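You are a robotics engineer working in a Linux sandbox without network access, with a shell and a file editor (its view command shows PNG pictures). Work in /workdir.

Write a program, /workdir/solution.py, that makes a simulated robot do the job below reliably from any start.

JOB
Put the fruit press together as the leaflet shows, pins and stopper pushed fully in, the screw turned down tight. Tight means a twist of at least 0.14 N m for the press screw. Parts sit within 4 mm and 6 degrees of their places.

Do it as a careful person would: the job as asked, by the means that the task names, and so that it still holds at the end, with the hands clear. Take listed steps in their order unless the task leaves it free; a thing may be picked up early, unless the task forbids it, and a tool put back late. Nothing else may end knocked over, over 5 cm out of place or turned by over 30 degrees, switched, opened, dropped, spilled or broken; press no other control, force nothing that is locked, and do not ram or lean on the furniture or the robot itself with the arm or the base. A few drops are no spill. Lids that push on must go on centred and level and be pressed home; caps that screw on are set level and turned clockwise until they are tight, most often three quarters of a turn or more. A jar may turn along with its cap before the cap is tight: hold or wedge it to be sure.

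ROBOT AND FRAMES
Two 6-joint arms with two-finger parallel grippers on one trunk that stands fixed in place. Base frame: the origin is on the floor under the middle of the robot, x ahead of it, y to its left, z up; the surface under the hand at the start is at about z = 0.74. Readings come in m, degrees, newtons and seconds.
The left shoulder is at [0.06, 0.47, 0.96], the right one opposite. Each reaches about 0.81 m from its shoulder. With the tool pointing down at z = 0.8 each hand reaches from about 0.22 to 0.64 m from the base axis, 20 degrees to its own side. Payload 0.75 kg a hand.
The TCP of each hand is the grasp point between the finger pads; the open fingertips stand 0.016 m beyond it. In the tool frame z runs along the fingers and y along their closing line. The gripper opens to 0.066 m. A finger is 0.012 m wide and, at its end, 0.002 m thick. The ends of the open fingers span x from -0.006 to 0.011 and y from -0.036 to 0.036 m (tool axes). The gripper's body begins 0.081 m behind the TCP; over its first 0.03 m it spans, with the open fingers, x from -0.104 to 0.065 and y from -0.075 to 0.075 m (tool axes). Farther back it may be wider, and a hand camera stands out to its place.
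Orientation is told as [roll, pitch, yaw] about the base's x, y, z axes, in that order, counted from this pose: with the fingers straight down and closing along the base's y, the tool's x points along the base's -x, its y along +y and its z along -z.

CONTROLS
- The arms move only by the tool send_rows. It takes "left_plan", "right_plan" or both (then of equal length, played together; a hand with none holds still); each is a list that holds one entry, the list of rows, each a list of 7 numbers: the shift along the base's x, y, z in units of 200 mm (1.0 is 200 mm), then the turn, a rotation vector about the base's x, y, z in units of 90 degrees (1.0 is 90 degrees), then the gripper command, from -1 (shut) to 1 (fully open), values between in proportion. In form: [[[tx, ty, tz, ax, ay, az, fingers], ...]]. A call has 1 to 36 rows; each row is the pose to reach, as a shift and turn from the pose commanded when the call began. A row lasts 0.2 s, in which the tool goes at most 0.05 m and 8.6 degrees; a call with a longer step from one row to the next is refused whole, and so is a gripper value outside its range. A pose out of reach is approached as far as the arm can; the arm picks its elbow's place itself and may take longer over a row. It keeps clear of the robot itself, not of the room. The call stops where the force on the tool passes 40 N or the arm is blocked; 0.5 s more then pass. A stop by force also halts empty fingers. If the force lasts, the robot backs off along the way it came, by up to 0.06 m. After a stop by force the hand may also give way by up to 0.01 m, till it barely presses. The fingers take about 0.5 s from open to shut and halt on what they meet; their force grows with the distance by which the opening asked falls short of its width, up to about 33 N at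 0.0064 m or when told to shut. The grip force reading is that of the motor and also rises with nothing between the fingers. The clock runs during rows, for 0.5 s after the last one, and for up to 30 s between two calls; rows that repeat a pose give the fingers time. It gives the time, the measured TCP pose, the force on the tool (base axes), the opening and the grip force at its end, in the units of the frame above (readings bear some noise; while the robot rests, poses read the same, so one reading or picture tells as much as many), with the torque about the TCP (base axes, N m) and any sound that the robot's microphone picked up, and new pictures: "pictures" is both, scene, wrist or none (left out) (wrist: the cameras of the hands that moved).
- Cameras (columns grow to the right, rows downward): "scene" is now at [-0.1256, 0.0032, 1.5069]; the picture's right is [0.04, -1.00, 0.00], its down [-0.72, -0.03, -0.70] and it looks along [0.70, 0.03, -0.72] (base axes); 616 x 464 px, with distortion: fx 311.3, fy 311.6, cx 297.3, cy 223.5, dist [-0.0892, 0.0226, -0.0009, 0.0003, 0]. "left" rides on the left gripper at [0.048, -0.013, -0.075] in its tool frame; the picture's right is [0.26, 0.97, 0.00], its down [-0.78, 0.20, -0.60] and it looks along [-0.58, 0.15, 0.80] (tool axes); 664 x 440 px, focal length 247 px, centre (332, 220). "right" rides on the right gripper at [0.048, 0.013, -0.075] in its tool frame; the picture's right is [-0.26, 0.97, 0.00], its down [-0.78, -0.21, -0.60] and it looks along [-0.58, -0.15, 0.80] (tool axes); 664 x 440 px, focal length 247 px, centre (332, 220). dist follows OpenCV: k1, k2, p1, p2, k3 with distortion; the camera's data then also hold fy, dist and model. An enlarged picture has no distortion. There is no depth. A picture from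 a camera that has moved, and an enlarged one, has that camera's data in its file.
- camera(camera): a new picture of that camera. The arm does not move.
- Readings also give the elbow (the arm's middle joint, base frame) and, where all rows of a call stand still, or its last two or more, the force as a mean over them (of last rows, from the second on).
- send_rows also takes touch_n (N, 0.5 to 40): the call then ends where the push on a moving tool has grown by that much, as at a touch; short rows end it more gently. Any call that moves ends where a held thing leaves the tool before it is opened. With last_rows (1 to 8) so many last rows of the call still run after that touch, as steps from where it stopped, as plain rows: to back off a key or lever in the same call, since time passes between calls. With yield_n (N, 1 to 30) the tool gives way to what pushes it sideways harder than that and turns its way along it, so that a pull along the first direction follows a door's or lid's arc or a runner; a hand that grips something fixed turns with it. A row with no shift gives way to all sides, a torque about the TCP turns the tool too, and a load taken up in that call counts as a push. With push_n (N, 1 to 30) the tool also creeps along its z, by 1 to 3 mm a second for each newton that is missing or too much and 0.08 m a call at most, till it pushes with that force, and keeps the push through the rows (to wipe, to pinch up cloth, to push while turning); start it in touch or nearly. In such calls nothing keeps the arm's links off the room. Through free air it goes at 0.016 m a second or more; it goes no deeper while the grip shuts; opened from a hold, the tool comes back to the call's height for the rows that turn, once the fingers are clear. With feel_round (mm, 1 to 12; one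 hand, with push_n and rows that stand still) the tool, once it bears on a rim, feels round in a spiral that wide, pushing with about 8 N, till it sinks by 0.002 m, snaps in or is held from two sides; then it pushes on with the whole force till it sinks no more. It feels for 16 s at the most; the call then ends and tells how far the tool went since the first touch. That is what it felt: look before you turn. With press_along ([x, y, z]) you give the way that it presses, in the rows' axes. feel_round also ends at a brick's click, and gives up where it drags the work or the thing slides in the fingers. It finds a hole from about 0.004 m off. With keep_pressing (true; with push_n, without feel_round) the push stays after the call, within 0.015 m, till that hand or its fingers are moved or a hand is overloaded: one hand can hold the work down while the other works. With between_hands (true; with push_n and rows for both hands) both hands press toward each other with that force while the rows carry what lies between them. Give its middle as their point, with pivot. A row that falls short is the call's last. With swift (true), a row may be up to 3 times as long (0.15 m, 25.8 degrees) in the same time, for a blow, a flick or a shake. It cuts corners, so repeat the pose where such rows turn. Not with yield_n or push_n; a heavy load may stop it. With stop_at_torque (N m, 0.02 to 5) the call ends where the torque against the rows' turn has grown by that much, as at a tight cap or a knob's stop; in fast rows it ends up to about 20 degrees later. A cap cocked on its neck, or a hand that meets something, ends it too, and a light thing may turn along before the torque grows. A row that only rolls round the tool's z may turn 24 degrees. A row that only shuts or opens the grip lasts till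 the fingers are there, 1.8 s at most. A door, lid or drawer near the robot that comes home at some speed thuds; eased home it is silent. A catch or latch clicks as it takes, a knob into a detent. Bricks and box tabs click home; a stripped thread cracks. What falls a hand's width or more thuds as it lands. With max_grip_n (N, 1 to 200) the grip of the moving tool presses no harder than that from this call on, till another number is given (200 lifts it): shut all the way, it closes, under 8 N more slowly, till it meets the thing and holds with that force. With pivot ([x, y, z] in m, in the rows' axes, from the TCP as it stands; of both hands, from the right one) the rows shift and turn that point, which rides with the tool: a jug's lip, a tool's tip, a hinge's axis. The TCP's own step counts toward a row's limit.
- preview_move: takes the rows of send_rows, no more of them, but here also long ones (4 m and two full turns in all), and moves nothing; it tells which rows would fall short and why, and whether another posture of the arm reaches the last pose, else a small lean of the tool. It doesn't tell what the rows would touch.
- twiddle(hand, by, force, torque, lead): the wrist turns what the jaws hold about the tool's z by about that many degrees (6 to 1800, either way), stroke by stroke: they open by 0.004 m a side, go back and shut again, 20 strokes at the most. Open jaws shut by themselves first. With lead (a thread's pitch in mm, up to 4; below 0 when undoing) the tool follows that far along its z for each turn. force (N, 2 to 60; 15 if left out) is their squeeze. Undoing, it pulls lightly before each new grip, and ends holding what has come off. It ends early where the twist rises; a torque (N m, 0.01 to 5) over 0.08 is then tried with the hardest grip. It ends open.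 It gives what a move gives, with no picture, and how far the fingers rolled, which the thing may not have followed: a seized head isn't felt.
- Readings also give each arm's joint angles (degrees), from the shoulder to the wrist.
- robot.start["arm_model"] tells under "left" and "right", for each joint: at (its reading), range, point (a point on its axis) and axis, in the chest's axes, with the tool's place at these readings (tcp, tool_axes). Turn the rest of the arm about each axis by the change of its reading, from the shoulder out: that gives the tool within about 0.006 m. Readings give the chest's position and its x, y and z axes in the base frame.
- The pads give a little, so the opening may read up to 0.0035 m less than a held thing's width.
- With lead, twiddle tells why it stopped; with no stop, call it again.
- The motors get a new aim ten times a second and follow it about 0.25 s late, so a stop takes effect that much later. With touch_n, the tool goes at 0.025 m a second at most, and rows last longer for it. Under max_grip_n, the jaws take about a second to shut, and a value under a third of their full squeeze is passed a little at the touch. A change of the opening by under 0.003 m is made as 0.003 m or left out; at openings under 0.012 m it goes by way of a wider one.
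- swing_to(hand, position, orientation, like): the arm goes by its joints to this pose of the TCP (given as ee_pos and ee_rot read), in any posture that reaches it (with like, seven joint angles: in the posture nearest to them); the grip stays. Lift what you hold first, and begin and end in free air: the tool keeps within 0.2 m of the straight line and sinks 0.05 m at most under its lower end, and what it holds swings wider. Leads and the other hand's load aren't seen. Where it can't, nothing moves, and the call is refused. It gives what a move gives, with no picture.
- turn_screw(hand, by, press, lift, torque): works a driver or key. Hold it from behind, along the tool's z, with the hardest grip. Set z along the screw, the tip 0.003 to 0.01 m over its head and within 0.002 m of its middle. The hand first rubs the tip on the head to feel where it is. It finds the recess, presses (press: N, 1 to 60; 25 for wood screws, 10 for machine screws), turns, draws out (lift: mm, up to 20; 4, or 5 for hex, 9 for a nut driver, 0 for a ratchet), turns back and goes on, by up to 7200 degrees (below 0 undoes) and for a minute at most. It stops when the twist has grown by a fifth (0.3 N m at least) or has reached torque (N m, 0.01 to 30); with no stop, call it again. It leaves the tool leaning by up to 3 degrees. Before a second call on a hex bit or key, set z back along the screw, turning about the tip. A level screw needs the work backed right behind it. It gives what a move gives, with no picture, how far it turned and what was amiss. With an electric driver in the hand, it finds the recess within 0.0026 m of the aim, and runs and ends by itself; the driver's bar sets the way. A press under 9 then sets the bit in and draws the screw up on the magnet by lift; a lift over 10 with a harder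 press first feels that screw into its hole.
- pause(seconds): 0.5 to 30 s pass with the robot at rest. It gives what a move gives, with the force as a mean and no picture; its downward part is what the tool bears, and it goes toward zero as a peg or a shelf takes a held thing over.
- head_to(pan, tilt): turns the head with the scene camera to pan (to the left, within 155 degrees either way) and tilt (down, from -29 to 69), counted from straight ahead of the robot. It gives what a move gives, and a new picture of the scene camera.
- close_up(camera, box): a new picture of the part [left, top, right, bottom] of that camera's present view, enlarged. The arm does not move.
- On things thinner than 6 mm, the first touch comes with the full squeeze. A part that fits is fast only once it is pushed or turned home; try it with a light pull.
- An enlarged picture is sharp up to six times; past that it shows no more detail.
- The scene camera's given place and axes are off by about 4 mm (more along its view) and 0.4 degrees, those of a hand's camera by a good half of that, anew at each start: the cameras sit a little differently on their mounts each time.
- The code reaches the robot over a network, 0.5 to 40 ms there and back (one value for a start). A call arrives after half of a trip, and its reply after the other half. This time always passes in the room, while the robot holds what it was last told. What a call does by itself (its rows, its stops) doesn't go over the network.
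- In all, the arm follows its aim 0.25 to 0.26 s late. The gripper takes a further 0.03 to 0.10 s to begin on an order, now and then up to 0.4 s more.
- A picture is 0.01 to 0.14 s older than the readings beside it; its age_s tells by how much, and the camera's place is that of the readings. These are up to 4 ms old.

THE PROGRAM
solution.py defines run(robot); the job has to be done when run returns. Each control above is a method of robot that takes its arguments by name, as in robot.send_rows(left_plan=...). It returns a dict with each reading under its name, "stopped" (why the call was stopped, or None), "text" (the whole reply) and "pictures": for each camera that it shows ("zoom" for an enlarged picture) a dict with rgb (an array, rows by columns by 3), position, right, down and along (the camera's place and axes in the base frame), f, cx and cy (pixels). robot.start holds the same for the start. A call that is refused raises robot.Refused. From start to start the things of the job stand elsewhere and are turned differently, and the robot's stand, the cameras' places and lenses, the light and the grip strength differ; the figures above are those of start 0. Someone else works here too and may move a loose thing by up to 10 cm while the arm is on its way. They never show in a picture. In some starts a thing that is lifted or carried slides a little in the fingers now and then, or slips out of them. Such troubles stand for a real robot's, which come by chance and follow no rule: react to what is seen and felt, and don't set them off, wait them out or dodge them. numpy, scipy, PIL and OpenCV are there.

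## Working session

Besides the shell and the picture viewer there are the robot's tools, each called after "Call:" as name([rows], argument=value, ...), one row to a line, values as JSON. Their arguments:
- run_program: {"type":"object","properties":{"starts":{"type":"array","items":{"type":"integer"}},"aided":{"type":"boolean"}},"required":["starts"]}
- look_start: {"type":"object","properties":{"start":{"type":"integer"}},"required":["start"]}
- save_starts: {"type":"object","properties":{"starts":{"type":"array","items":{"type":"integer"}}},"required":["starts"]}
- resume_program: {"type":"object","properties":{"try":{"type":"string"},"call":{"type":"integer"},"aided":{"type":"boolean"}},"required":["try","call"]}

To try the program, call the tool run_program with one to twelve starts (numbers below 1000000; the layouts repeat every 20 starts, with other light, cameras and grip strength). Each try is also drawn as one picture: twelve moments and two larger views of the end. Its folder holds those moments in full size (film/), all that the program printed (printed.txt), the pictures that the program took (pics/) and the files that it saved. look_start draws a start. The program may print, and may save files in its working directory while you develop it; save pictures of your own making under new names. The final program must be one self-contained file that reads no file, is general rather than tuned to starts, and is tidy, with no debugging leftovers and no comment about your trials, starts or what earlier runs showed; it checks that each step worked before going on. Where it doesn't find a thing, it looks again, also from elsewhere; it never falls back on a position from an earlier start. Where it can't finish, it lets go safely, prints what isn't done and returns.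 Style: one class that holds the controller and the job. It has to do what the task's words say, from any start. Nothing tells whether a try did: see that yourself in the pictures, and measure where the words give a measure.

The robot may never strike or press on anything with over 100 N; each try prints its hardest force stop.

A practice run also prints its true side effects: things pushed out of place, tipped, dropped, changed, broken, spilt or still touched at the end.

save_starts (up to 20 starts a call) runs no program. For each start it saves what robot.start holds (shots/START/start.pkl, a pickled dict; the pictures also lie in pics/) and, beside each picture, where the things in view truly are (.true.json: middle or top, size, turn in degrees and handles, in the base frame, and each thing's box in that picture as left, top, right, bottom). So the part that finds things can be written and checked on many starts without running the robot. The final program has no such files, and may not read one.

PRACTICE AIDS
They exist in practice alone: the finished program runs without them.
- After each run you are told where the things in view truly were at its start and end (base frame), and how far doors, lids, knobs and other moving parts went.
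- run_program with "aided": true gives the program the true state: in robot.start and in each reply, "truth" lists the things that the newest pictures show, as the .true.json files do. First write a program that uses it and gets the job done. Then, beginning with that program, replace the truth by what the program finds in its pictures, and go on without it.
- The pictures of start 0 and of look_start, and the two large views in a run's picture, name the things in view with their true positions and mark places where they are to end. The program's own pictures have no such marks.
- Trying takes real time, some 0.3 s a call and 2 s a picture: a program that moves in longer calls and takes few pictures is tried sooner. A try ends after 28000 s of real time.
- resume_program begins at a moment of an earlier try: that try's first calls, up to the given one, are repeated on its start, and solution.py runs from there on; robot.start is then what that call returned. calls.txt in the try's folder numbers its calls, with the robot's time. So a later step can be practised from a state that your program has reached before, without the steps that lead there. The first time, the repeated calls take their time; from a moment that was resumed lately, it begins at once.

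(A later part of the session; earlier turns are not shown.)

```bash
cd /workdir; cat src/f_handling.py
```

```text
    # ------------------------------------------------------------ choosing grasps

    def strain(self, hand, pose, hull, obstacles):
        """How awkward a pose of the hand is: zero with room and reach to spare, infinite with none."""
        joints = self.joints_for(hand, pose)
        if joints is None or joints[2] < 26:
            return np.inf
        room = self.arm_room(hand, joints, hull, obstacles)
        spare = np.array([(66 - joints[1]) / 7, (joints[2] - 22) / 32, (joints[4] - 6) / 16,
                          (168 - abs(joints[3:]).max()) / 20, (room + 0.0005) / 0.006])
        return np.maximum(1 / spare - 1, 0).sum() if spare.min() > 0 else np.inf

    def leaned(self, hand, pose, degrees):
        """The tool turned about its point so that the wrist comes nearer to the shoulder."""
        axis = unit(np.cross(pose[:3, 2], pose[:3, 3] - SHOULDER[hand]))
        return twisted(pose, np.r_[0, 0, 0, np.radians(degrees) * axis])

    def way_to_take(self, hand, name, grasp, obstacles):
        """The least awkward pose for this grasp on the part where it is. Poses are in the part's frame."""
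        hull, options = self.hull(hand, grasp.opening), []
        for yaw in TURNS[kind_of(name)]:
            meant = at(yaw=yaw) @ grasp.pose
            for lean in (0, 3, 6):
                tool = self.leaned(hand, self.pose[name] @ meant, lean)
                cost = self.strain(hand, tool, hull, obstacles) + lean / 6
                if cost < np.inf and (name not in self.strayed or self.can_shut(hand, name, grasp, tool)):
                    options.append(Record(cost=cost, hand=hand, grasp=grasp, meant=meant,
                                          tool=inverse(self.pose[name]) @ tool))
                if cost < 0.5 + lean / 6:
                    break
        return cheapest(options)

    def can_shut(self, hand, name, grasp, tool):
        """Whether nothing but the part lies between the open fingers."""
        swept = np.concatenate([self.hull(hand, width) for width in np.linspace(grasp.width, grasp.opening, 4)[:-1]])
        return self.room(carry(tool, swept), self.solids(self.others(name))) > -0.0005

    def grasps_on(self, name):
        return GRASPS[kind_of(name)] + RESCUES.get(kind_of(name), []) * (name in self.strayed)

    def ways_to_take(self, name, hands=SIDE, ignore=()):
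        """The grasps that can be had on a part, the least awkward first; one that was tried before counts as worse."""
        obstacles, ways = self.solids([thing for thing in self.things() if thing not in ignore]), []
        for hand, (index, grasp) in product(hands, enumerate(self.grasps_on(name))):
            way = self.way_to_take(hand, name, grasp, obstacles)
            way.key = name, hand, index
            way.cost += grasp.bother + self.tried[way.key]
            if way.cost < np.inf:
                ways.append(way)
        return sorted(ways, key=lambda way: way.cost)

    def way_to_leave(self, hand, name, tool, width, place, ignore=()):
        """The least awkward turn of the part in its place, and depth for letting go, with the tool so on the part."""
        obstacles = self.solids([thing for thing in self.things()
                                 if thing not in (name, *ignore) and kind_of(thing) != place.snug])
        hull, options, best = self.hull(hand, width + 0.004), [], Record(cost=np.inf)
        for yaw in place.turns or TURNS[kind_of(name)]:
            mouth = shifted(place.pose @ at(yaw=yaw), -place.depth * place.axis)
            before = self.strain(hand, shifted(mouth, -(place.lead + 0.015) * place.axis) @ tool, hull, obstacles) / 2
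            for depth in np.unique(np.minimum(place.least + np.array([0, 3, 6, 12]) * MM, place.most)):
                cost = before + (place.most - depth) / 0.02
                if cost < np.inf:
                    cost += self.strain(hand, shifted(mouth, depth * place.axis) @ tool, hull, obstacles)
                options.append(Record(cost=cost, mouth=mouth, depth=depth))
        for option in sorted(options, key=lambda option: option.cost):
            if option.cost < best.cost:
                room = min(self.room(carry(shifted(option.mouth, depth * place.axis) @ tool, hull), obstacles)
                           for depth in np.arange(-place.lead - 0.025, option.depth, 0.008))
                option.cost += max(0.004 / (room + 0.001) - 1, 0) if room > -0.001 else np.inf
                best = cheapest([best, option])
        return best

    def way_to_unload(self, hand, place):
        """The way to leave the held part in a place, as it sits in the fingers now."""
        arm = self.arms[hand]
        return self.way_to_leave(hand, arm.holds, inverse(self.pose[arm.holds]) @ self.pose[hand], arm.width, place)

    def plan(self, name, place, ways=None, ignore=()):
        """Of the ways to take a part, the one that is least awkward for bringing it to a place."""
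        best = Record(cost=np.inf)
        for way in self.ways_to_take(name) if ways is None else ways:
            if way.cost < best.cost:
                tool = inverse(squared(way.meant, way.tool)) @ way.tool
                leave = self.way_to_leave(way.hand, name, tool, way.grasp.width, place, ignore)
                best = cheapest([best, Record(**vars(way) | {'cost': way.cost + leave.cost})])
        return best

    def way_out(self, hand, pose, width):
        """A shift that takes the open fingers clear of what lies between them."""
        hull, obstacles, options = self.hull(hand, width), self.obstacles(hand), []
        for angle in range(-90, 91, 15):
            shift = -0.04 * pose[:3, :3] @ turn('y', angle)[:, 2]
            if shift[2] > -0.003:
                costs = [self.strain(hand, shifted(pose, share * shift), hull, obstacles) for share in (0.2, 0.5, 1)]
                options.append((np.minimum(costs, 50).sum() + abs(angle) / 200 - 10 * shift[2], shift))
        return min(options, key=lambda option: option[0])[1]

    # ------------------------------------------------------------ taking and placing

    def sight(self, hand, name, body=None, doubt=None, around=(), slides=()):
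        """Look at a part with the hand's and the scene's camera, and fit the hand and the body that bears the part.

        The body may be well off its known pose, or have slid down by so much; only level edges can vouch for that.
        Tells whether the part was seen.
        """
        body, doubt = (name, self.looseness(name)) if body is None else (body, doubt)
        points = np.concatenate([self.bounds(name), *around])
        views = [self.look(hand)]
        views += self.watch(name, points) if around or name in self.strayed else [self.look('scene', points)]
        result = self.fit(views, {hand: self.hand_spread(hand), body: doubt})
        first = pose = self.pose[body]
        best = self.match(views, body)
        for slide, scale in ((0, 1), (0, 4), *product(slides, [2])):
            self.put(body, shifted(first, -slide * UP))
            trial = self.fit(views, {body: scale * doubt}, self.visible(body))
            vouched = abs(self.pose[body] - pose)[2, 3] < 0.0025 or trial.level_evidence > best.level_evidence + 4
            if vouched and trial.evidence > best.evidence + 1.5 + 0.04 * trial.shown:
                best, pose = trial, self.pose[body]
        self.put(body, pose)
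        if pose is not first:
            result = self.fit(views, {hand: self.hand_spread(hand), body: doubt}, hunt=False)
        if result.overall > 0.45:
            self.learn(hand, result)
        self.last_sight = result
        return result.share[name] > 0.45

    def slack(self, hand, scale):
        """The twists by which the held part may be off its known pose in the fingers."""
        self.pose[f'{hand} grip'] = self.pose[hand]
        return spread(scale * np.array([1, 0.4, 1]), scale * np.array([1, 1.5, 0.7]), self.pose[hand][:3, :3])

    def sight_load(self, hand, scale=1.0, around=()):
        """Find how the held part sits in the fingers; it may have slid or swung there."""
        name = self.arms[hand].holds
        if not self.grips(hand):
            raise RuntimeError(f'the {name} has slipped out of the fingers')
        if not self.sight(hand, name, f'{hand} grip', self.slack(hand, scale), around, (0.004, 0.008, 0.012, 0.017)):
            held, pads = self.pose[name], self.pose[hand] @ at(z=8)
            guesses = [shifted(pads @ at(pitch=swing) @ inverse(pads) @ held, -slide * UP)
                       for swing in range(-70, 71, 7) for slide in (0, 0.007)]
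            self.strayed.add(name)
            points = np.concatenate([carry(pose, self.shape[name].skin) for pose in guesses])
            views = [self.look(hand), *self.watch(name, points)]
            if self.review(views, name, guesses).overall < 0.5:
                self.put(name, held)
                raise RuntimeError(f'the {name} is not seen in the fingers')

    def grips(self, hand):
        """Whether the fingers still stand as far apart as on the part that they took."""
        arm = self.arms[hand]
        return arm.holds is not None and arm.width > max(arm.held_width - 0.006, 0.001)

    def grip(self, name, plan):
        """Shut the fingers on a part; where that fails, they open and draw back."""
        if plan.cost == np.inf:
            raise RuntimeError(f'no grasp serves for the {name}')
        hand, grasp, arm = plan.hand, plan.grasp, self.arms[plan.hand]
        self.park(OTHER[hand])
        shift = self.way_out(hand, self.pose[name] @ plan.tool, grasp.opening)
        arm.grip = grasp.opening
        self.travel(hand, shifted(self.pose[name] @ plan.tool, shift))
        if not self.sight(hand, name):
            self.lost.add(name)
            raise RuntimeError(f'the {name} is not where it was')
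        self.tried[plan.key] += 1
        tool = self.pose[name] @ plan.tool
        self.glide(hand, tool, push=STILL if name in self.strayed else None)
        self.settle(hand, hand, tool, tool[:3, 2], 0.0015, 3)
        if gap(self.pose[hand], tool)[0] > 4 and name in self.strayed:
            self.set_fingers(hand, max(grasp.width + 0.005, 0.0125))
            self.glide(hand, tool, 0.003, STILL)
        if gap(self.pose[hand], tool)[0] < 6:
            self.set_fingers(hand, 0)
            if max(grasp.width - 0.006, 0.001) < arm.width < grasp.width + 0.003:
                self.hold(hand, name, self.pose[name] @ plan.meant)
                return
        self.set_fingers(hand, grasp.opening)
        self.glide(hand, shifted(self.pose[hand], shift), push=STILL)
        self.lost.add(name)
        raise RuntimeError(f'the fingers have missed the {name}')

    def take(self, name, plan):
        self.grip(name, plan)
        if not self.lift(plan.hand):
            self.let_go(plan.hand)
            self.lost.add(name)
            raise RuntimeError(f'the {name} has not come along')
        self.sight_load(plan.hand, 2)

    def hold(self, hand, name, meant):
        """Let a part ride on the hand, squared up between the fingers as the grasp was meant."""
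        arm = self.arms[hand]
        self.put(name, squared(meant, self.pose[hand]) @ self.pose[name])
        self.parent[name], arm.holds, arm.held_width, arm.way_back = f'{hand} grip', name, arm.width, UP
        self.strayed.discard(name)

    def rub(self, hand, pose, axis, radius, force):
        """Lead the held part once round a small circle about a pose, rocking it and pushing it along the axis."""
        across = np.linalg.svd(axis[None])[2][1:]
        angles = np.linspace(0, 2.4 * np.pi, int(10 + 3 * radius / MM))
        twists = [radius * np.r_[(np.cos(angle), np.sin(angle)) @ across, 6 * np.sin(2.3 * angle) * axis]
                  for angle in angles]
        self.trace(hand, [self.tool_for(hand, twisted(pose, twist)) for twist in twists + [np.zeros(6)]], force * axis)

    def slide(self, hand, origin, axis, goal, force=0):
        """Lead the held part along a line, to so far from its origin; where it binds, rub it and push harder.

        Returns how far it has got.
        """
        name, stalls, patience = self.arms[hand].holds, 0, 5
        reached = (self.pose[name] - origin)[:3, 3] @ axis
        while reached < goal - 0.0016 and patience and self.grips(hand):
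            step = min(goal - reached, 0.004 if stalls else np.clip(reached, 0.009, 0.02))
            pose, push = shifted(origin, (reached + step) * axis), force + (0, 1, 2.5, 4, 6)[stalls]
            if stalls < 2:
                self.glide(hand, self.tool_for(hand, pose), 0.004, push * axis)
            else:
                self.rub(hand, pose, axis, 0.0015, push)
            before, reached = reached, (self.pose[name] - origin)[:3, 3] @ axis
            stalls = stalls + 1 if reached - before < step / 2 else 0
            patience -= bool(stalls)
            self.say('slid', stalls, twist_between(origin, self.pose[name]))
        return reached

    def lift(self, hand, way=UP):
        """Draw the held part out of what it stands in. Tells whether it came."""
        name = self.arms[hand].holds
        points, obstacles = self.bounds(name), self.obstacles(hand)
        length = next((length for length in np.arange(0.025, 0.11, 0.005)
                       if self.room(points + length * way, obstacles) > 0.012), 0.03)
        return self.slide(hand, self.pose[name], way, length, 1.5 * way[2]) > length - 0.012 and self.grips(hand)

    def let_go(self, hand):
        """Open the fingers as far as there is room for them, and draw back. In a narrow place they open gently."""
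        arm = self.arms[hand]
        obstacles = self.obstacles(hand, [arm.holds])
        widths = np.clip(arm.width + np.array([24, 18, 13, 9, 6, 3.5]) * MM, 0.0125, OPEN)
        opening = next((width for width in widths
                        if self.room(carry(self.pose[hand], self.hull(hand, width)), obstacles) > 0.004), widths[-1])
        if arm.holds:
            self.parent[arm.holds], arm.holds = None, None
        if opening < arm.width + 0.005:
            self.set_fingers(hand, opening - 0.0035)
        self.set_fingers(hand, opening)
        self.glide(hand, shifted(self.pose[hand], self.way_out(hand, self.pose[hand], opening)), 0.006, STILL)

    def tool_for(self, hand, pose):
        """The pose of the tool that brings its load to this pose."""
        return pose @ inverse(self.pose[self.arms[hand].holds]) @ self.pose[hand]

    def find_mouth(self, hand, mouth, axis, entered, radii):
        """Press the held part against the mouth of its place, then rub it round. Tells whether it went in so far."""
        def depth():
            return (self.pose[self.arms[hand].holds] - mouth)[:3, 3] @ axis

        for force in (0, 1):
            if depth() < entered:
                self.glide(hand, self.tool_for(hand, shifted(mouth, (entered + 0.001) * axis)), 0.003, force * axis)
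                self.say('pressed', twist_between(mouth, self.pose[self.arms[hand].holds]))
        for radius in radii:
            if depth() < entered and self.grips(hand):
                self.rub(hand, shifted(mouth, min(depth() + 0.0025, entered + 0.001) * axis), axis, radius * MM, 2)
                self.say('rubbed', twist_between(mouth, self.pose[self.arms[hand].holds]))
        return depth() >= entered

    def advance(self, hand, place, leave, around):
        """Slide the held part on for as long as it is seen to go straight. Tells whether it may be let go."""
        name, depth = self.arms[hand].holds, -np.inf
        while True:
            if self.slide(hand, leave.mouth, place.axis, leave.depth) > leave.depth + 0.0015 < place.depth - 0.0015:
                goal = shifted(leave.mouth, (leave.depth + 0.0005) * place.axis)
                self.glide(hand, self.tool_for(hand, goal), 0.002, STILL)
            self.sight_load(hand, 0.7, around)
            self.say('in', leave.depth * 1000, twist_between(leave.mouth, self.pose[name]))
            before, depth = depth, (self.pose[name] - leave.mouth)[:3, 3] @ place.axis
            aside, lean = gap(shifted(leave.mouth, depth * place.axis), self.pose[name])
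            if aside > (3 + place.lead / 0.02 if depth < 0.015 else 6) or lean > 3.5 or depth < before + 0.005:
                return False
            if depth > min(leave.depth - 0.0025, place.least + 0.002):
                return True

    def insert(self, hand, place, leave):
        """Lead the held part into its place, far enough for letting go. Returns the pose that it should sink to."""
        arm, axis = self.arms[hand], place.axis
        name = arm.holds
        around, entered = [carry(leave.mouth, self.shape[name].skin)], min(0.003, leave.depth - 0.0015)
        self.travel(hand, self.tool_for(hand, shifted(leave.mouth, (-place.lead - 0.025) * axis)))
        arm.way_back = -axis
        self.sight_load(hand, 1, around)
        for attempt in range(place.tries):
            if attempt:
                self.slide(hand, leave.mouth, -axis, 0.009 - entered, 1)
            before = shifted(leave.mouth, (entered - 0.007) * axis)
            self.glide(hand, self.tool_for(hand, before), push=STILL if attempt else None)
            self.sight_load(hand, 0.5, around)
            self.settle(hand, name, shifted(before, 0.001 * axis), axis, place.play, 3)
            self.say('settled', twist_between(leave.mouth, self.pose[name]))
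            radii = (1.2, 2.4, 3.6)[:attempt + 2]
            if self.find_mouth(hand, leave.mouth, axis, entered, radii) and self.advance(hand, place, leave, around):
                return shifted(leave.mouth, place.depth * axis)
        raise RuntimeError(f'the {name} does not go in')

    def homed(self, name, place):
        """The pose in its place that is nearest to how a part is turned now."""
        pose = self.pose[name]
        return twisted(pose, np.r_[(place.pose - pose)[:3, 3], np.cross(pose[:3, 2], place.pose[:3, 2])])

    def push_home(self, hand, place):
        """Push the held part along its axis, harder as long as it is not seen to be fully in."""
        name = self.arms[hand].holds
        for force in (5, 8, 11):
            goal = shifted(self.homed(name, place), 0.0005 * place.axis - 0.0007 * UP)
            self.glide(hand, self.tool_for(hand, goal), 0.001, force * place.axis)
            self.sight(hand, name, f'{hand} grip', self.slack(hand, 1), [self.bounds(name)])
            self.say('pushed', force, twist_between(self.homed(name, place), self.pose[name]))
            if (place.pose - self.pose[name])[:3, 3] @ place.axis < 0.001:
                break

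    def set_down(self, hand, pose):
        """Put the held part on the table."""
        arm = self.arms[hand]
        name = arm.holds
        self.travel(hand, self.tool_for(hand, shifted(pose, 0.025 * UP)))
        if name not in self.lost:
            self.sight_load(hand)
        self.glide(hand, self.tool_for(hand, shifted(pose, 0.004 * UP)), push=STILL)
        self.glide(hand, self.tool_for(hand, pose), 0.002, -1.5 * UP)
        self.set_fingers(hand, max(arm.width + 0.006, 0.0125))
        self.let_go(hand)
        self.strayed.add(name)

    def leave(self, hand, place):
        """Leave the held part in a place."""
        name, way = self.arms[hand].holds, self.way_to_unload(hand, place)
        self.say('leave', way.cost)
        if way.cost == np.inf:
            raise RuntimeError(f'the {name} cannot be put in its place as it is held')
        if place.depth == 0:
            self.set_down(hand, way.mouth)
            return
        home = self.insert(hand, place, way)
        if place.axis @ UP > -0.5:
            self.push_home(hand, place)
        self.let_go(hand)
        self.put(name, home)
        self.strayed.discard(name)
        place.pose = home

    def fingertip(self, point, axes):
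        """The pose of the tool that has its shut fingertips at a point."""
        return pose_of(point, axes) @ at(*-FINGERTIP)

    def way_to_poke(self, name, goal, points, way, snug, drag):
        """The least awkward hand and tool poses for pushing a part at a point, the given way, to a goal."""
        around = self.solids([thing for thing in self.things() if thing != name and kind_of(thing) != snug])
        now, then = ((pose @ self.shape[name].frames, self.shape[name].sizes) for pose in (self.pose[name], goal))
        options = []
        choice = product(points, SIDE, range(-60, 61, 20), range(15, 76, 10), (0, 180))
        for index, (point, hand, swing, tilt, roll) in enumerate(choice):
            tool = self.fingertip(point, tool_axes(bearing(point - SHOULDER[hand]) + swing, tilt, roll))
            if self.joints_for(hand, tool) is not None:
                hull = self.hull(hand, 0)
                back = next((length for length in np.arange(0.004, 0.04, 0.002)
                             if self.room(carry(tool, hull) - length * way, now) > 0.0035), np.inf)
                if back < np.inf:
                    ahead = next((length for length in np.arange(-back, 0.04, 0.0005)
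                                  if self.room(carry(tool, hull) + length * way, then) < 0), 0.04)
                    start, end = shifted(tool, -back * way), shifted(tool, ahead * way)
                    cost = sum(self.strain(hand, shifted(start, rise * UP), hull, around) for rise in (0, 0.025))
                    cost += max(self.strain(hand, shifted(end, shift), hull, around)
                                for shift in np.linspace(drag, STILL, int(np.linalg.norm(drag) / 0.025) + 1))
                    cost += back / 0.004 + 0.3 * (roll == 180) + 5 * (ahead == 0.04) + 2 * self.tried[name, index]
                    cost += (point[2] - min(other[2] for other in points)) / 0.004
                    options.append(Record(cost=cost, hand=hand, index=index, start=start, end=end))
        return cheapest(options)

    def drags(self, name):
        """Ways to drag a part along the table with a finger on its top.

        Each is the finger's place and shift, how the part moves, and how it could then move on toward the robot.
        """
        points, around = self.bounds(name), self.solids(self.others(name))
        middle, least = points.mean(axis=0), np.minimum(distances(points, *around).min(axis=0), 0) - 0.001
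        levers = (points - middle) * (1, 1, 0)
        along, inertia = levers @ np.linalg.svd(levers, full_matrices=False)[2][0], (levers ** 2).sum(axis=1).mean()

        def is_clear(move):
            return (distances(carry(move, points[::3]), *around) > least).all()

        for share, heading in product((-0.75, -0.4, 0, 0.4, 0.75), range(0, 360, 30)):
            strip = points[np.argsort(abs(along - share * np.ptp(along) / 2))[:len(points) // 8]]
            top = np.r_[strip[:, :2].mean(axis=0), strip[:, 2].max()]
            step, move = turn('z', heading) @ (0.008, 0, 0), np.eye(4)
            for count in range(1, 32 if (top - middle) @ unit(step) > -0.012 else 7):
                hitch = pose_of(top + (count - 1) * step, np.eye(3))
                lever = (hitch[:3, 3] - carry(move, middle[None])[0]) * (1, 1, 0)
                swing = np.degrees(np.cross(lever, step)[2] / (inertia + lever @ lever))
                moves = (shifted(hitch, step) @ at(yaw=swing + more) @ inverse(hitch) @ move
                         for more in (0, 3, -3, 6, -6))
                move = next(filter(is_clear, moves), None)
                if move is None or min(np.linalg.norm((hitch[:3, 3] - SHOULDER[hand])[:2]) for hand in SIDE) > 0.72:
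                    break
                if count in (1, 3, 6, 9, 13, 17, 21, 26, 31):
                    nearer = takewhile(is_clear, (at(-length) @ move for length in range(20, 130, 20)))
                    yield Record(top=top, shift=count * step, move=move, then=[move, *nearer][-1])

    def drag(self, name):
        """Drag a part to where there is more room for a grasp and less far to reach. Tells whether that was tried."""
        ways = [(self.pose[name] @ at(yaw=yaw) @ grasp.pose, grasp.opening)
                for grasp in self.grasps_on(name) for yaw in TURNS[kind_of(name)]]
        slants = np.array([abs(tool[2, 1]) + max(tool[2, 2] + 0.4, 0) for tool, _ in ways])
        probes = np.array([carry(tool, OUTLINE + np.sign(OUTLINE) * (0, opening / 2, 0))
                           for tool, opening in ways])[slants < slants.min() + 0.1]
        around, hubs = self.solids(self.others(name)), np.array([SHOULDER[hand] + 0.15 * UP for hand in SIDE])

        def bother(move):
            points = carry(move, probes)
            reach = np.maximum(np.linalg.norm(points[:, :1] - hubs, axis=2).min(axis=1), 0.54)
            nearest = np.argsort(reach, kind='stable')[:16]
            room = distances(np.concatenate(points[nearest]), *around).reshape(len(nearest), -1).min(axis=1)
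            return (reach[nearest] + 3 * np.clip(0.012 - room, 0, 0.03)).min()

        options = [option for option in self.drags(name) if option.top[2] < TABLE + 0.05]
        for option in options:
            option.key = name, *np.round(option.top / 0.02), round(bearing(option.shift))
            option.cost = min(bother(option.move), bother(option.then) + 0.015) + 0.01 * self.tried[option.key]
            option.cost += 0.04 * np.linalg.norm(option.shift) + 0.3 * max(option.shift[0], 0)
        for option in sorted(options, key=lambda option: option.cost)[:40]:
            push = name, self.pose[name], [option.top], -UP
            if self.way_to_poke(*push, '', option.shift).cost < 30:
                self.say('drag', name, bother(np.eye(4)), option.cost, option.top * 1e3, option.shift * 1e3, (option.move @ self.pose[name])[:3, 3] * 1e3, (option.move @ self.pose[name])[:3, 2])
                self.tried[option.key] += 1
                self.poke(*push, 3, '', option.shift)
                self.put(name, option.move @ self.pose[name])
                return True
        return False

    def poke(self, name, goal, points, way, force=0, snug='', drag=STILL):
        """Push a part at a point with the shut fingertips, the given way, to a goal, and then drag it by a shift.

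        Returns the hand that did it.
        """
        plan = self.way_to_poke(name, goal, points, way, snug, drag)
        self.say('poke', name, plan.cost, *((plan.hand, plan.start[:3, 2], gap(plan.start, plan.end)[0]) if plan.cost < np.inf else ()))
        if plan.cost == np.inf:
            raise RuntimeError(f'no finger gets to the {name}')
        hand = plan.hand
        self.tried[name, plan.index] += 1
        self.park(OTHER[hand])
        self.arms[hand].grip = 0
        self.travel(hand, shifted(plan.start, 0.025 * UP))
        self.sight(hand, name)
        self.glide(hand, plan.start, 0.006)
        self.settle(hand, hand, plan.start, way, 0.0015, 2)
        self.glide(hand, plan.end, 0.002, force * way)
        if drag.any():
            shares = np.r_[0, 0, np.linspace(0, 1, int(np.linalg.norm(drag) / 0.004) + 2)]
            self.trace(hand, [shifted(plan.end, share * drag) for share in shares], force * way)
        self.say('poked', twist_between(plan.end, self.pose[hand]))
        self.glide(hand, shifted(self.pose[hand], -0.007 * way), 0.004, STILL)
        self.glide(hand, shifted(self.pose[hand], 0.03 * UP))
        self.put(name, goal)
        return hand
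```

```bash
cd /workdir; cat src/g_job.py
```

```text
    # ------------------------------------------------------------ the job

    def say(self, *words):
        pass

    def slots(self):
        return [seat(self.pose['base'] @ at(yaw=yaw) @ at(STAVE_RADIUS, 0, SLOT_FLOOR), 12, 4, 0.75)
                for yaw in (22.5, 67.5, 157.5, 112.5, -67.5, -22.5, -112.5, -157.5)]

    def places(self):
        base = self.pose['base']
        ahead, shoulder, top = base[:3, 0], SLOT_FLOOR + STAVE_SHOULDER, SLOT_FLOOR + STAVE_TOP
        return {
            'wide hoop': seat(base @ at(z=PLATFORM), shoulder - PLATFORM, -10, 1,
                              lead=top - shoulder, most=-10, snug='stave'),
            'narrow hoop': seat(base @ at(z=shoulder), top - shoulder, 6, 1, most=6, snug='stave'),
            'plunger': seat(base @ at(z=PLATFORM), top - PLATFORM, 91, 1.2, tries=3),
            'cap': seat(base @ at(z=159), 12, 9, 1.2),
            'yoke': seat(base @ at(z=SOCKET_FLOOR, yaw=90), 50, 50, 0.75),
            'pin 0': seat(base @ PIN_HOLES[0] @ at(z=12), 24, 24, 0.75, ahead),
            'pin 1': seat(base @ PIN_HOLES[1] @ at(z=12), 24, 24, 0.75, ahead),
            'screw': seat(pose_of(carry(self.pose['yoke'], 0.1884 * UP[None])[0], base[:3, :3]), 36, 35, 1.5,
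                          turns=[yaw + half for half in (0, 180) for yaw in (15, 30, 45, 60)]),
            'stopper': seat(base @ SPOUT @ at(z=12), 24, 24, 1, ahead),
        }

    def way_to_rack(self, name):
        """The least awkward plan for standing a fallen stave in the rack, and the berth for it."""
        ways = self.ways_to_take(name)
        return cheapest([Record(cost=self.plan(name, berth, ways).cost, berth=berth) for berth in self.berths(name)])

    def stand_up(self, name):
        """Stand a fallen stave in the rack, and see which way round it stands there."""
        self.work_free(name)
        hand = self.move(name, self.way_to_rack(name).berth)
        views = [self.look(hand), *self.watch(name)]
        self.locate_hand(hand, views)
        self.review(views, name, twins('stave', self.pose[name]), 1)
        self.say('stood up', name, self.pose[name][:3, 2])

    def stave_cost(self, name, slot):
        """How awkward it is to use this stave now. One that has fallen waits unless it is handy or in the way."""
        if self.has_entered(name, slot):
            return -999
        if is_upright(self.pose[name]):
            return min(self.plan(name, slot, self.ways_to_take(name, ['left'])).cost, 99)
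        apart = np.linalg.norm((self.bounds(name) - self.pose['base'][:3, 3])[:, :2], axis=1).min()
        return -500 if apart < 0.075 or self.way_to_rack(name).cost < 15 else 98

    def choose_stave(self, slot, later):
        """The stave for this slot that leaves the easiest ones for the later slots, whose costs are given."""
        options = []
        for name in later:
            rest = np.array([later[other] for other in later if other != name], ndmin=2)
            options.append((self.stave_cost(name, slot) + rest[linear_sum_assignment(rest)].sum(), name))
        return min(options)[1]

    def set_staves(self):
        """Fill the open slots. A stave that has fallen over is stood in the rack again on its way."""
        staves = [name for name in HOLDERS if kind_of(name) == 'stave' and name not in self.done]
        slots = [slot for slot in self.slots()
                 if all(gap(slot.pose, place.pose)[0] > 8 for place in self.done.values())]
        costs = {name: [0] * len(slots) for name in staves}
        for name in staves:
            if is_upright(self.pose[name]):
                ways = self.ways_to_take(name, ['left'], staves)
                costs[name] = [min(self.plan(name, slot, ways, staves).cost, 99) for slot in slots]
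        for index, slot in enumerate(slots):
            name = self.choose_stave(slot, {name: row[index + 1:] for name, row in costs.items()})
            if not is_upright(self.pose[name]):
                self.stand_up(name)
                return self.set_staves()
            self.bring(name, slot)
            del costs[name]

    def straighten(self):
        """See that all staves stand upright. One that leans is pushed up, and a little farther if a hoop backs it."""
        staves = {name: slot for name, slot in self.done.items() if kind_of(name) == 'stave'}
        for attempt in range(14):
            self.clear_view()
            views = self.watch('plunger', self.bounds(*staves))
            for name, slot in list(staves.items()) * 2:
                self.review(views, name, postures('stave', slot.pose))
            leans = {name: np.degrees(self.pose[name][:3, 2] @ slot.pose[:3, 0]) for name, slot in staves.items()}
            self.say('leans', np.array(list(leans.values())))
            name = max(leans, key=lambda name: abs(leans[name] - 0.4))
            if abs(leans[name] - 0.4) < 1.5 + 0.1 * attempt:
                return
            home = staves[name].pose
            if leans[name] > 0:
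                lean, way, faces = 1, -1, [(1.7, 0, -8), (-0.3, 16, -3), (-0.3, -16, -3), (0.1, 14, 2), (0.1, -14, 2)]
            else:
                lean, way, faces = 2 if 'wide hoop' in self.done else -1, 1, [(-6.8, y, -9) for y in (0, 15, -15)]
            points = carry(self.pose[name] @ at(z=STAVE_TOP), np.array(faces) * MM)
            self.poke(name, home @ at(pitch=lean), points, way * home[:3, 0])
        raise RuntimeError('the staves do not stand upright')

    def crank_tool(self, azimuth):
        """The pose of the left hand that has its fingertips in the way of the screw's bar at this azimuth."""
        hub = carry(self.pose['screw'], BAR_HEIGHT * MM * UP[None])[0]
        heading = bearing(hub - SHOULDER['left'])
        heading += 0.25 * wrapped(azimuth - heading - 180)
        return self.fingertip(hub + turn('z', azimuth) @ (CRANK, 0, -0.007), tool_axes(heading, 57))

    def sweep(self, start, end, force=0):
        """Lead the fingertips clockwise round the screw. Returns the azimuth that they get to."""
        azimuths = np.linspace(start, end, int((start - end) / 7) + 4)[1:].tolist() + [end] * 3 * (force > 3)
        self.trace('left', map(self.crank_tool, azimuths), force * turn('z', end - 90)[:, 0])
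        tip = carry(self.pose['left'], FINGERTIP[None] * MM)[0]
        return end + wrapped(bearing(tip - self.pose['screw'][:3, 3]) - end)

    def sight_screw(self):
        """Find how the yoke leans and how the screw stands in it."""
        views = [self.look('left'), self.look('scene', self.bounds('screw', 'yoke'))]
        self.put('yoke', self.done['yoke'].pose)
        self.locate_hand('left', views, {'yoke': spread((1.3, 0.8, 0.5), (0.3, 1.5, 0.3))})
        share = self.review(views, 'screw', postures('screw', self.pose['screw'])).overall
        self.say('screw %.2f' % share, (inverse(self.pose['base']) @ self.pose['screw'])[:3, 3] * 1e3, bearing(self.pose['screw'][:3, 1]) % 180)
        if share < 0.4:
            raise RuntimeError('the screw is not seen in the yoke')

    def to_go(self):
        """By about how many degrees the screw has to be turned until it bears on the cap."""
        return (self.pose['screw'][2, 3] - TABLE - (CAP_TOP + 1) * MM) / LEAD * 360

    def stroke(self):
        """Push the bar round by half a turn, harder where it resists. Tells whether it stood the hardest push."""
        facing = bearing(SHOULDER['left'] - self.pose['screw'][:3, 3])
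        bar, end = facing + wrapped(bearing(self.pose['screw'][:3, 1]) - facing, 180), facing - 107
        self.travel('left', shifted(self.crank_tool(bar + 35), 0.035 * UP))
        self.sight_screw()
        bar += wrapped(bearing(self.pose['screw'][:3, 1]) - bar, 180)
        self.glide('left', self.crank_tool(bar + 35))
        finger, force = self.sweep(bar + 35, np.clip(bar + 100 - self.to_go(), end, bar + 20)), 2
        while finger > end + 5 and force <= TIGHTENING_FORCE:
            before, finger = finger, self.sweep(finger, finger - (10 if force < 3 else 2), force)
            self.say('step', force, finger, self.arms['left'].force)
            if before - finger < 3:
                force += 6 if self.arms['left'].adrift else 2
            elif before - finger > 8:
                force = max(force - 2, 2)
        turned = finger - 12 - bar
        self.put('screw', self.pose['screw'] @ at(z=turned / 360 * LEAD / MM, yaw=turned))
        self.glide('left', self.crank_tool(finger + 10), push=STILL)
        self.glide('left', shifted(self.pose['left'], 0.035 * UP))
        return force > TIGHTENING_FORCE

    def tighten(self):
        """Turn the screw down by its bar with the shut fingertips until it is on the cap and gives way no more."""
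        self.park('right')
        self.parent['screw'], self.arms['left'].grip = 'yoke', 0
        self.shaken = {'pin 0', 'pin 1'}
        for _ in range(16):
            if self.stroke():
                self.sight_screw()
                if self.to_go() < 70:
                    self.tight = True
                    return
        raise RuntimeError('the screw does not get tight')

    def stand_yoke_up(self):
        """Cranking leaves the yoke leaning in its sockets; a push at a leg brings it upright."""
        home = self.done['yoke'].pose
        for _ in range(4):
            self.clear_view()
            views = self.watch('yoke', self.bounds('screw', 'yoke', 'base'))
            self.review(views, 'yoke', [home @ at(z=25) @ at(roll=lean) @ at(z=-25) for lean in (0, 1.8, -1.8)])
            off = carry(inverse(home) @ self.pose['yoke'], np.array([(0, 0, 0.212)]))[0, 1]
            self.say('yoke off', off * 1e3)
            if abs(off) < 0.002:
                return
            points = carry(self.pose['yoke'], np.array([(leg, np.sign(off) * 7, 190) for leg in (-98, 98)]) * MM)
            self.poke('yoke', home, points, -np.sign(off) * home[:3, 1])

    def is_free(self, name, pose, berth):
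        """Whether no other thing comes so near to a part at this pose, the table and its holder aside."""
        holder = HOLDERS.get(name, [None])[0] if is_upright(pose) else None
        around = self.solids([thing for thing in self.others(name) if thing != holder])
        return distances(carry(pose, self.shape[name].skin), *around).min() > berth

    def berths(self, name):
        """The free places in the holder that a stave, the yoke or the screw came in."""
        kind = kind_of(name)
        depth, least = {'stave': (11.6, 6), 'yoke': (41.8, 41), 'screw': (42, 41)}.get(kind, (0, 0))
        poses = [self.pose[holder] @ pose for other, (holder, pose) in HOLDERS.items() if kind_of(other) == kind]
        return [seat(pose @ at(yaw=yaw), depth, least, 0.75, turns=(0,)) for pose in poses for yaw in (0, 180)
                if depth and self.is_free(name, pose, 0.008)]

    def spots(self, name, stances):
        """Free places for putting a part down: its berths, then the table between the two arms."""
        yield from self.berths(name)
        for y, x, stance in product((0, 60, -60, 120, -120, 180, -180, 260, -260), (340, 280, 400), stances):
            pose = at(x, y, TABLE / MM) @ stance
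            if self.is_free(name, pose, 0.03):
                yield seat(pose, 0, 0, 2)

    def work_free(self, name):
        """Drag a part about until there is a fair grasp on it."""
        self.strayed.add(name)
        for fair in range(15, 55, 5):
            if cheapest(self.ways_to_take(name)).cost < fair or not self.drag(name):
                return
            self.lost.add(name)
            self.take_stock()

    def restage(self, name, place):
        """Move a part to a spot from where one grasp serves to bring it to its place."""
        known, ways, options = self.pose[name], self.ways_to_take(name), []
        stances = [stance for stance in STEADY[kind_of(name)] if abs(stance[1, 2]) < 0.01 and stance[2, 2] > -0.9]
        if kind_of(name) == 'stave' and is_upright(known):
            stances = [at(yaw=yaw) for yaw in range(0, 360, 45)]
        for spot in self.spots(name, stances):
            first = self.plan(name, spot, ways)
            if first.cost < np.inf:
                self.put(name, spot.pose)
                options.append(Record(cost=first.cost + min(self.plan(name, place).cost, 99), first=first, spot=spot))
                self.put(name, known)
                self.say('spot', spot.pose[:3, 3], spot.pose[:3, 2], first.cost, options[-1].cost)
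                if cheapest(options).cost < 10 + 2 * len(options) or len(options) > 20:
                    break
        if not options:
            raise RuntimeError(f'no grasp serves for the {name}')
        best = cheapest(options)
        self.take(name, best.first)
        self.leave(best.first.hand, best.spot)
        if not self.sight(best.first.hand, name):
            self.lost.add(name)
            raise RuntimeError(f'the {name} has not stayed where it was put')

    def move(self, name, place):
        """Take a part to a place and leave it there. Returns the hand that did it."""
        plan = self.plan(name, place)
        if plan.cost > 30:
            self.work_free(name)
            plan = self.plan(name, place)
        if plan.cost > 30:
            self.restage(name, place)
            plan = self.plan(name, place)
        if plan.cost < np.inf:
            self.say('>>', name, plan.hand, plan.cost, plan.grasp.pose[:3, 3] * 1e3, plan.grasp.pose[:3, 2], plan.grasp.bother)
        self.take(name, plan)
        self.leave(plan.hand, place)
        self.tried[plan.key] -= 1
        return plan.hand

    def has_entered(self, name, place):
        """Whether a part stands in the way that leads into its place."""
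        short, aside, lean = self.shortfall(name, place)
        return aside < 5 and lean < 12 and -3 < short < (place.depth + place.lead) / MM - 2

    def shortfall(self, name, place):
        """How far a part is short of its place and how far beside it, in millimetres, and by how much it leans."""
        miss = (place.pose - self.pose[name])[:3, 3] / MM
        lean = np.degrees(np.linalg.norm(np.cross(place.pose[:3, 2], self.pose[name][:3, 2])))
        return miss @ place.axis, np.linalg.norm(np.cross(miss, place.axis)), lean

    def push_in(self, name, place, force):
        """Push a part that is short of its place: a pin is gripped for that, others are pressed down from above."""
        if place.axis @ UP > -0.5:
            plan = self.plan(name, place)
            self.say('regrip', name, plan.cost)
            self.grip(name, plan)
            self.push_home(plan.hand, place)
            self.let_go(plan.hand)
            self.tried[plan.key] -= 0.9
            return plan.hand
        skin = self.bounds(name)
        top = skin[skin[:, 2] > skin[:, 2].max() - 0.002]
        points = top[::len(top) // 6 + 1] if 'hoop' in name else [top.mean(axis=0)]
        return self.poke(name, self.homed(name, place), points, -UP, force, place.snug)

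    def sight_seat(self, name, place, hand=None):
        """Fit a part on its way into its place, with a hand that is near it or else with a clear view.

        Returns the share of its edges that were met.
        """
        if hand:
            views = [self.look(hand), *self.watch(name)]
            self.locate_hand(hand, views, {name: self.looseness(name)})
        else:
            self.clear_view()
            self.put(name, self.homed(name, place))
            views = self.watch(name)
        guesses = postures(kind_of(name), self.pose[name])
        guesses += [shifted(guesses[0], -out * place.axis)
                    for out in np.arange(0, place.depth + place.lead + 0.004, 0.005)]
        share = self.review(views, name, guesses).overall
        self.say('<< seat', name, hand, 'share %.2f short %.1f aside %.1f lean %.1f' % (share, *self.shortfall(name, place)))
        return share

    def press_in(self, name, place, hand):
        """See that a part sits in its place, and push it there if need be. A hand before a pin would hide it."""
        for force in (2, 4, 7, 10, None):
            seen = place.axis @ UP < -0.5 and self.sight_seat(name, place, hand) > 0.55
            if not (seen or self.sight_seat(name, place) > 0.4) or self.shortfall(name, place)[1] > 8:
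                self.lost.add(name)
                raise RuntimeError(f'the {name} is not seen in its place')
            if self.shortfall(name, place)[0] < 2.8:
                return
            if force:
                hand = self.push_in(name, place, force)
        raise RuntimeError(f'the {name} does not go fully in')

    def bring(self, name, place):
        """Bring a part into its place. One that has got there half way is taken anew if it can be, else pushed on."""
        if self.has_entered(name, place) and (self.shortfall(name, place)[0] < 2 or self.plan(name, place).cost > 30):
            place.pose, hand = self.homed(name, place), 'left'
        else:
            hand = self.move(name, place)
        self.press_in(name, place, hand)
        self.done[name] = place
        self.mark(name)

    def build(self):
        """Do the job. After a mishap, take stock and go on from what is there, unless it keeps failing at one step."""
        failures = Counter()
        while max(failures.values(), default=0) < ATTEMPTS:
            try:
                self.prepare(sum(failures.values()))
                self.assemble()
                print('The press is put together.')
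                return
            except (RuntimeError, ValueError, self.robot.Refused) as mishap:
                print(f'Mishap: {mishap}.')
                failures[len(self.undone())] += 1
                self.mark('mishap')
        for step in (self.free_hands, self.free_hands, self.clear_view):
            with suppress(RuntimeError, ValueError, self.robot.Refused):
                step()
        print('Not done:', ', '.join(self.undone()) or 'the last check')

    def assemble(self):
        """Go through the leaflet's steps that are not done yet."""
        self.set_staves()
        for name in STEPS:
            if name not in self.done:
                self.take_stock()
                if name in ('wide hoop', 'narrow hoop', 'plunger'):
                    self.straighten()
                self.bring(name, self.places()[name])
        if not self.tight:
            self.tighten()
            self.mark('tight')
        self.stand_yoke_up()
        for name in sorted(self.shaken):
            self.press_in(name, self.done[name], self.push_in(name, self.done[name], 0))
            self.shaken.discard(name)
        if 'stopper' not in self.done:
            self.bring('stopper', self.places()['stopper'])
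        self.take_stock()

    def put_away(self, hand):
        """Put down what the hand holds at the first spot that it can get it to, at worst just as it hangs."""
        arm = self.arms[hand]
        name = arm.holds
        if self.lift(hand, arm.way_back):
            with suppress(RuntimeError):
                self.lost.add(name)
                self.sight_load(hand, 2)
                self.lost.discard(name)
        if not self.grips(hand) or self.room(self.bounds(name), self.obstacles(hand)) < -0.003:
            self.let_go(hand)
        else:
            stances = [stance for stance in STEADY[kind_of(name)] if abs(stance[1, 2]) < 0.01]
            hanging = [rested(kind_of(name), at(yaw=yaw) @ self.pose[name]) for yaw in (0, 45, -45)]
            for spot in chain(self.spots(name, stances), self.spots(name, hanging)):
                if spot.depth and (name in self.lost or self.tried[name] > 1):
                    continue
                if self.way_to_unload(hand, spot).cost < 30:
                    self.tried[name] += 1
                    self.leave(hand, spot)
                    break
            else:
                raise RuntimeError(f'there is no spot for the {name}')
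        self.lost.add(name)

    def free_hands(self):
        for hand, arm in self.arms.items():
            if arm.holds:
                self.put_away(hand)

    def prepare(self, attempt):
        """Get to know the table and the hands, unless that is done; then make sure of where everything is."""
        if not self.ready:
            for hand in SIDE:
                self.wake(hand)
            self.survey(attempt)
            for hand in SIDE:
                self.calibrate(hand)
                self.park(hand)
            self.ready = True
        self.free_hands()
        self.take_stock()
        self.mark('ready')

    def undone(self):
        return [name for name in PARTS if name not in self.done] + ['tightening the screw'] * (not self.tight)
```

```bash
cd /workdir; grep -n "def shove" -A42 old/src_053/f_handling.py | cut -c1-170; cat tmp/t1.py; cat st.py; cat ed.py; grep -n "FINGERTIP\|^OUTLINE\|^import\|^from" src/a_geometry.py
```

```text
376:    def shoves(self, name):
377-        """Pushes that slide a part along the table: at which point, which way, and the move that should follow."""
378-        points, around = self.bounds(name), self.solids(self.others(name))
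379-        middle = pose_of(points.mean(axis=0), np.eye(3))
380-        levers, least = (points - middle[:3, 3]) * (1, 1, 0), min(self.room(points, around), 0) - 0.0015
381-        inertia = 0.6 * (levers ** 2).sum(axis=1).mean()
382-        for heading, share in product(range(0, 360, 30), (0, -0.7, 0.7)):
383-            way, across, _ = turn('z', heading + bearing(self.pose[name][:3, 2])).T
384-            aside = levers @ across
385-            met = np.argsort(levers @ way + 2 * abs(aside - share * aside.max()))[:4]
386-            point, lever = points[met].mean(axis=0), levers[met].mean(axis=0)
387-            point[2] = max(point[2], TABLE + 0.008)
388-            shift = (inertia * way + (lever @ way) * lever) / (inertia + lever @ lever)
389-            twist, move = np.r_[shift, np.cross(lever, shift) / inertia], None
390-            for length in (0.012, 0.024, 0.036):
391-                farther = twisted(middle, length * twist) @ inverse(middle)
392-                if self.room(carry(farther, points), around) < least:
393-                    break
394-                move = farther
395-            if move is not None:
396-                yield point, way, move
397-
398:    def shove(self, name):
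399-        """Push a part toward more room and easier reach. Tells whether a finger could get to it."""
400-        tools = self.pose[name] @ np.array([at(yaw=yaw) @ grasp.pose for grasp in self.grasps_on(name)
401-                                            for yaw in TURNS[kind_of(name)]])
402-        tools = tools[(abs(tools[:, 2, 1]) < 0.3) & (tools[:, 2, 2] < -0.4)]
403-        wrists = tools[:, :3, 3] - WRIST * tools[:, :3, 2] if len(tools) else self.bounds(name)
404-        posts = np.array([SHOULDER[hand] + (0, 0.08 * side, 0.15) for hand, side in SIDE.items()])
405-        around, options = self.solids(self.others(name)), []
406-        for point, way, move in self.shoves(name):
407-            reach = np.linalg.norm(carry(move, wrists)[:, None] - posts, axis=2).min()
408-            room = distances(carry(move, self.bounds(name)), *around).min()
409-            key = name, *np.round(point / 0.02), *np.round(2 * way)
410-            options.append(Record(cost=max(reach, 0.5) - min(room, 0.03) / 2 + 0.03 * self.tried[key], key=key,
411-                                  push=(move @ self.pose[name], [point], way)))
412-        reach = np.linalg.norm(wrists[:, None] - posts, axis=2).min()
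413-        now = max(reach, 0.5) - min(distances(self.bounds(name), *around).min(), 0.03) / 2
414-        for option in sorted(options, key=lambda option: option.cost):
415-            if option.cost < now and self.way_to_poke(name, *option.push, '').cost < 40:
416-                self.say('shove', name, option.cost, option.push[1][0], option.push[2])
417-                self.tried[option.key] += 1
418-                self.poke(name, *option.push)
419-                return True
420-        return False
421-
422-    def poke(self, name, goal, points, way, force=0, snug=''):
423-        """Push a part at a point with the shut fingertips, the given way, to a goal. Returns the hand that did it."""
424-        plan = self.way_to_poke(name, goal, points, way, snug)
425-        self.say('poke', name, plan.cost, *((plan.hand, plan.start[:3, 2], gap(plan.start, plan.end)[0]) if plan.cost < np.inf else ()))
426-        if plan.cost == np.inf:
427-            raise RuntimeError(f'no finger gets to the {name}')
428-        hand = plan.hand
429-        self.tried[name, plan.index] += 1
430-        self.park(OTHER[hand])
431-        self.arms[hand].grip = 0
432-        self.travel(hand, shifted(plan.start, 0.025 * UP))
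433-        self.sight(hand, name)
434-        self.glide(hand, plan.start, 0.006)
435-        self.settle(hand, hand, plan.start, way, 0.0015, 2)
436-        self.glide(hand, plan.end, 0.002, force * way)
437-        self.say('poked', twist_between(plan.end, self.pose[hand]))
438-        self.glide(hand, shifted(self.pose[hand], -0.007 * way), 0.004, STILL)
439-        self.glide(hand, shifted(self.pose[hand], 0.03 * UP))
440-        self.put(name, goal)
from st import *
import time
def sim(b,name):
    b.poke=lambda *a:b.say('  poke',b.way_to_poke(*a[:4],'',a[6]).cost)
    b.strayed.add(name)
    for k in range(5):
        t=time.time(); c=cheapest(b.ways_to_take(name)).cost; print(name,b.pose[name][:3,3].round(3),b.pose[name][:3,2].round(2),'take',round(c,1))
        if c<20: print('   to rack',b.way_to_rack(name).cost); break
        if not b.drag(name): print('   no drag'); break
        print('   t',round(time.time()-t))
def clear(b,keep):
    for n in b.things():
        if kind_of(n)=='stave' and n not in b.done and n not in keep and is_upright(b.pose[n]): b.parent[n]=None; b.put(n,at())
if __name__=='__main__':
    b=load('053_start81',360); clear(b,[]); sim(b,'stave 4')
    b=load('053_start83',287); clear(b,[])
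    for n in ('stave 7','stave 5','stave 3'): sim(b,n); b.put(n,at())
    b=load('053_start86',227); clear(b,[])
    for n in ('stave 6','stave 7'): sim(b,n); b.put(n,at())
"""offline: load a marked state"""
import sys; sys.path.insert(0,'/workdir')
from harness import *
class R: start=None; Refused=Exception
def load(run,n):
    b=resume(R(),run,n); b.draw=False; return b
def show(b,names=None):
    for n in names or b.things():
        p=b.pose[n]; print(n,(p[:3,3]*1e3).round(1),'yaw %.1f'%bearing(p[:3,0]),'z',p[:3,2].round(3))
def sub(path, old, new, count=1):
    path='/workdir/src/'+[f for f in __import__('os').listdir('/workdir/src') if f.startswith(path)][0]
    s=open(path).read()
    assert s.count(old)>=1, (path, old[:70])
    open(path,'w').write(s.replace(old,new,count))
def fn(path, name, new):
    """replace a whole method / function"""
    import re
    path='/workdir/src/'+[f for f in __import__('os').listdir('/workdir/src') if f.startswith(path)][0]
    s=open(path).read()
    m=re.search(r'^( *)def '+name+r'\(',s,re.M); assert m,(path,name)
    ind=len(m.group(1)); lines=s[m.start():].split('\n'); k=1
    while k<len(lines) and (not lines[k].strip() or len(lines[k])-len(lines[k].lstrip())>ind): k+=1
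    while not lines[k-1].strip(): k-=1
    rest='\n'.join(lines[k:])
    new=new.strip('\n')
    open(path,'w').write(s[:m.start()]+(new+'\n'+rest if new else rest.lstrip('\n')))
6:from collections import Counter
7:from contextlib import suppress
8:from itertools import chain, product, takewhile
9:from types import SimpleNamespace as Record
11:import cv2
12:import numpy as np
13:from scipy.optimize import linear_sum_assignment
14:from scipy.spatial.transform import Rotation
250:CAP_TOP, BAR_HEIGHT, FINGERTIP = 179, 98, np.array([3.6, 0, 15.3])
424:OUTLINE = MM * np.array([(0, 0, -WRIST / MM)] + [(x, side * y, z) for side in (1, -1) for x, y, z in (
```

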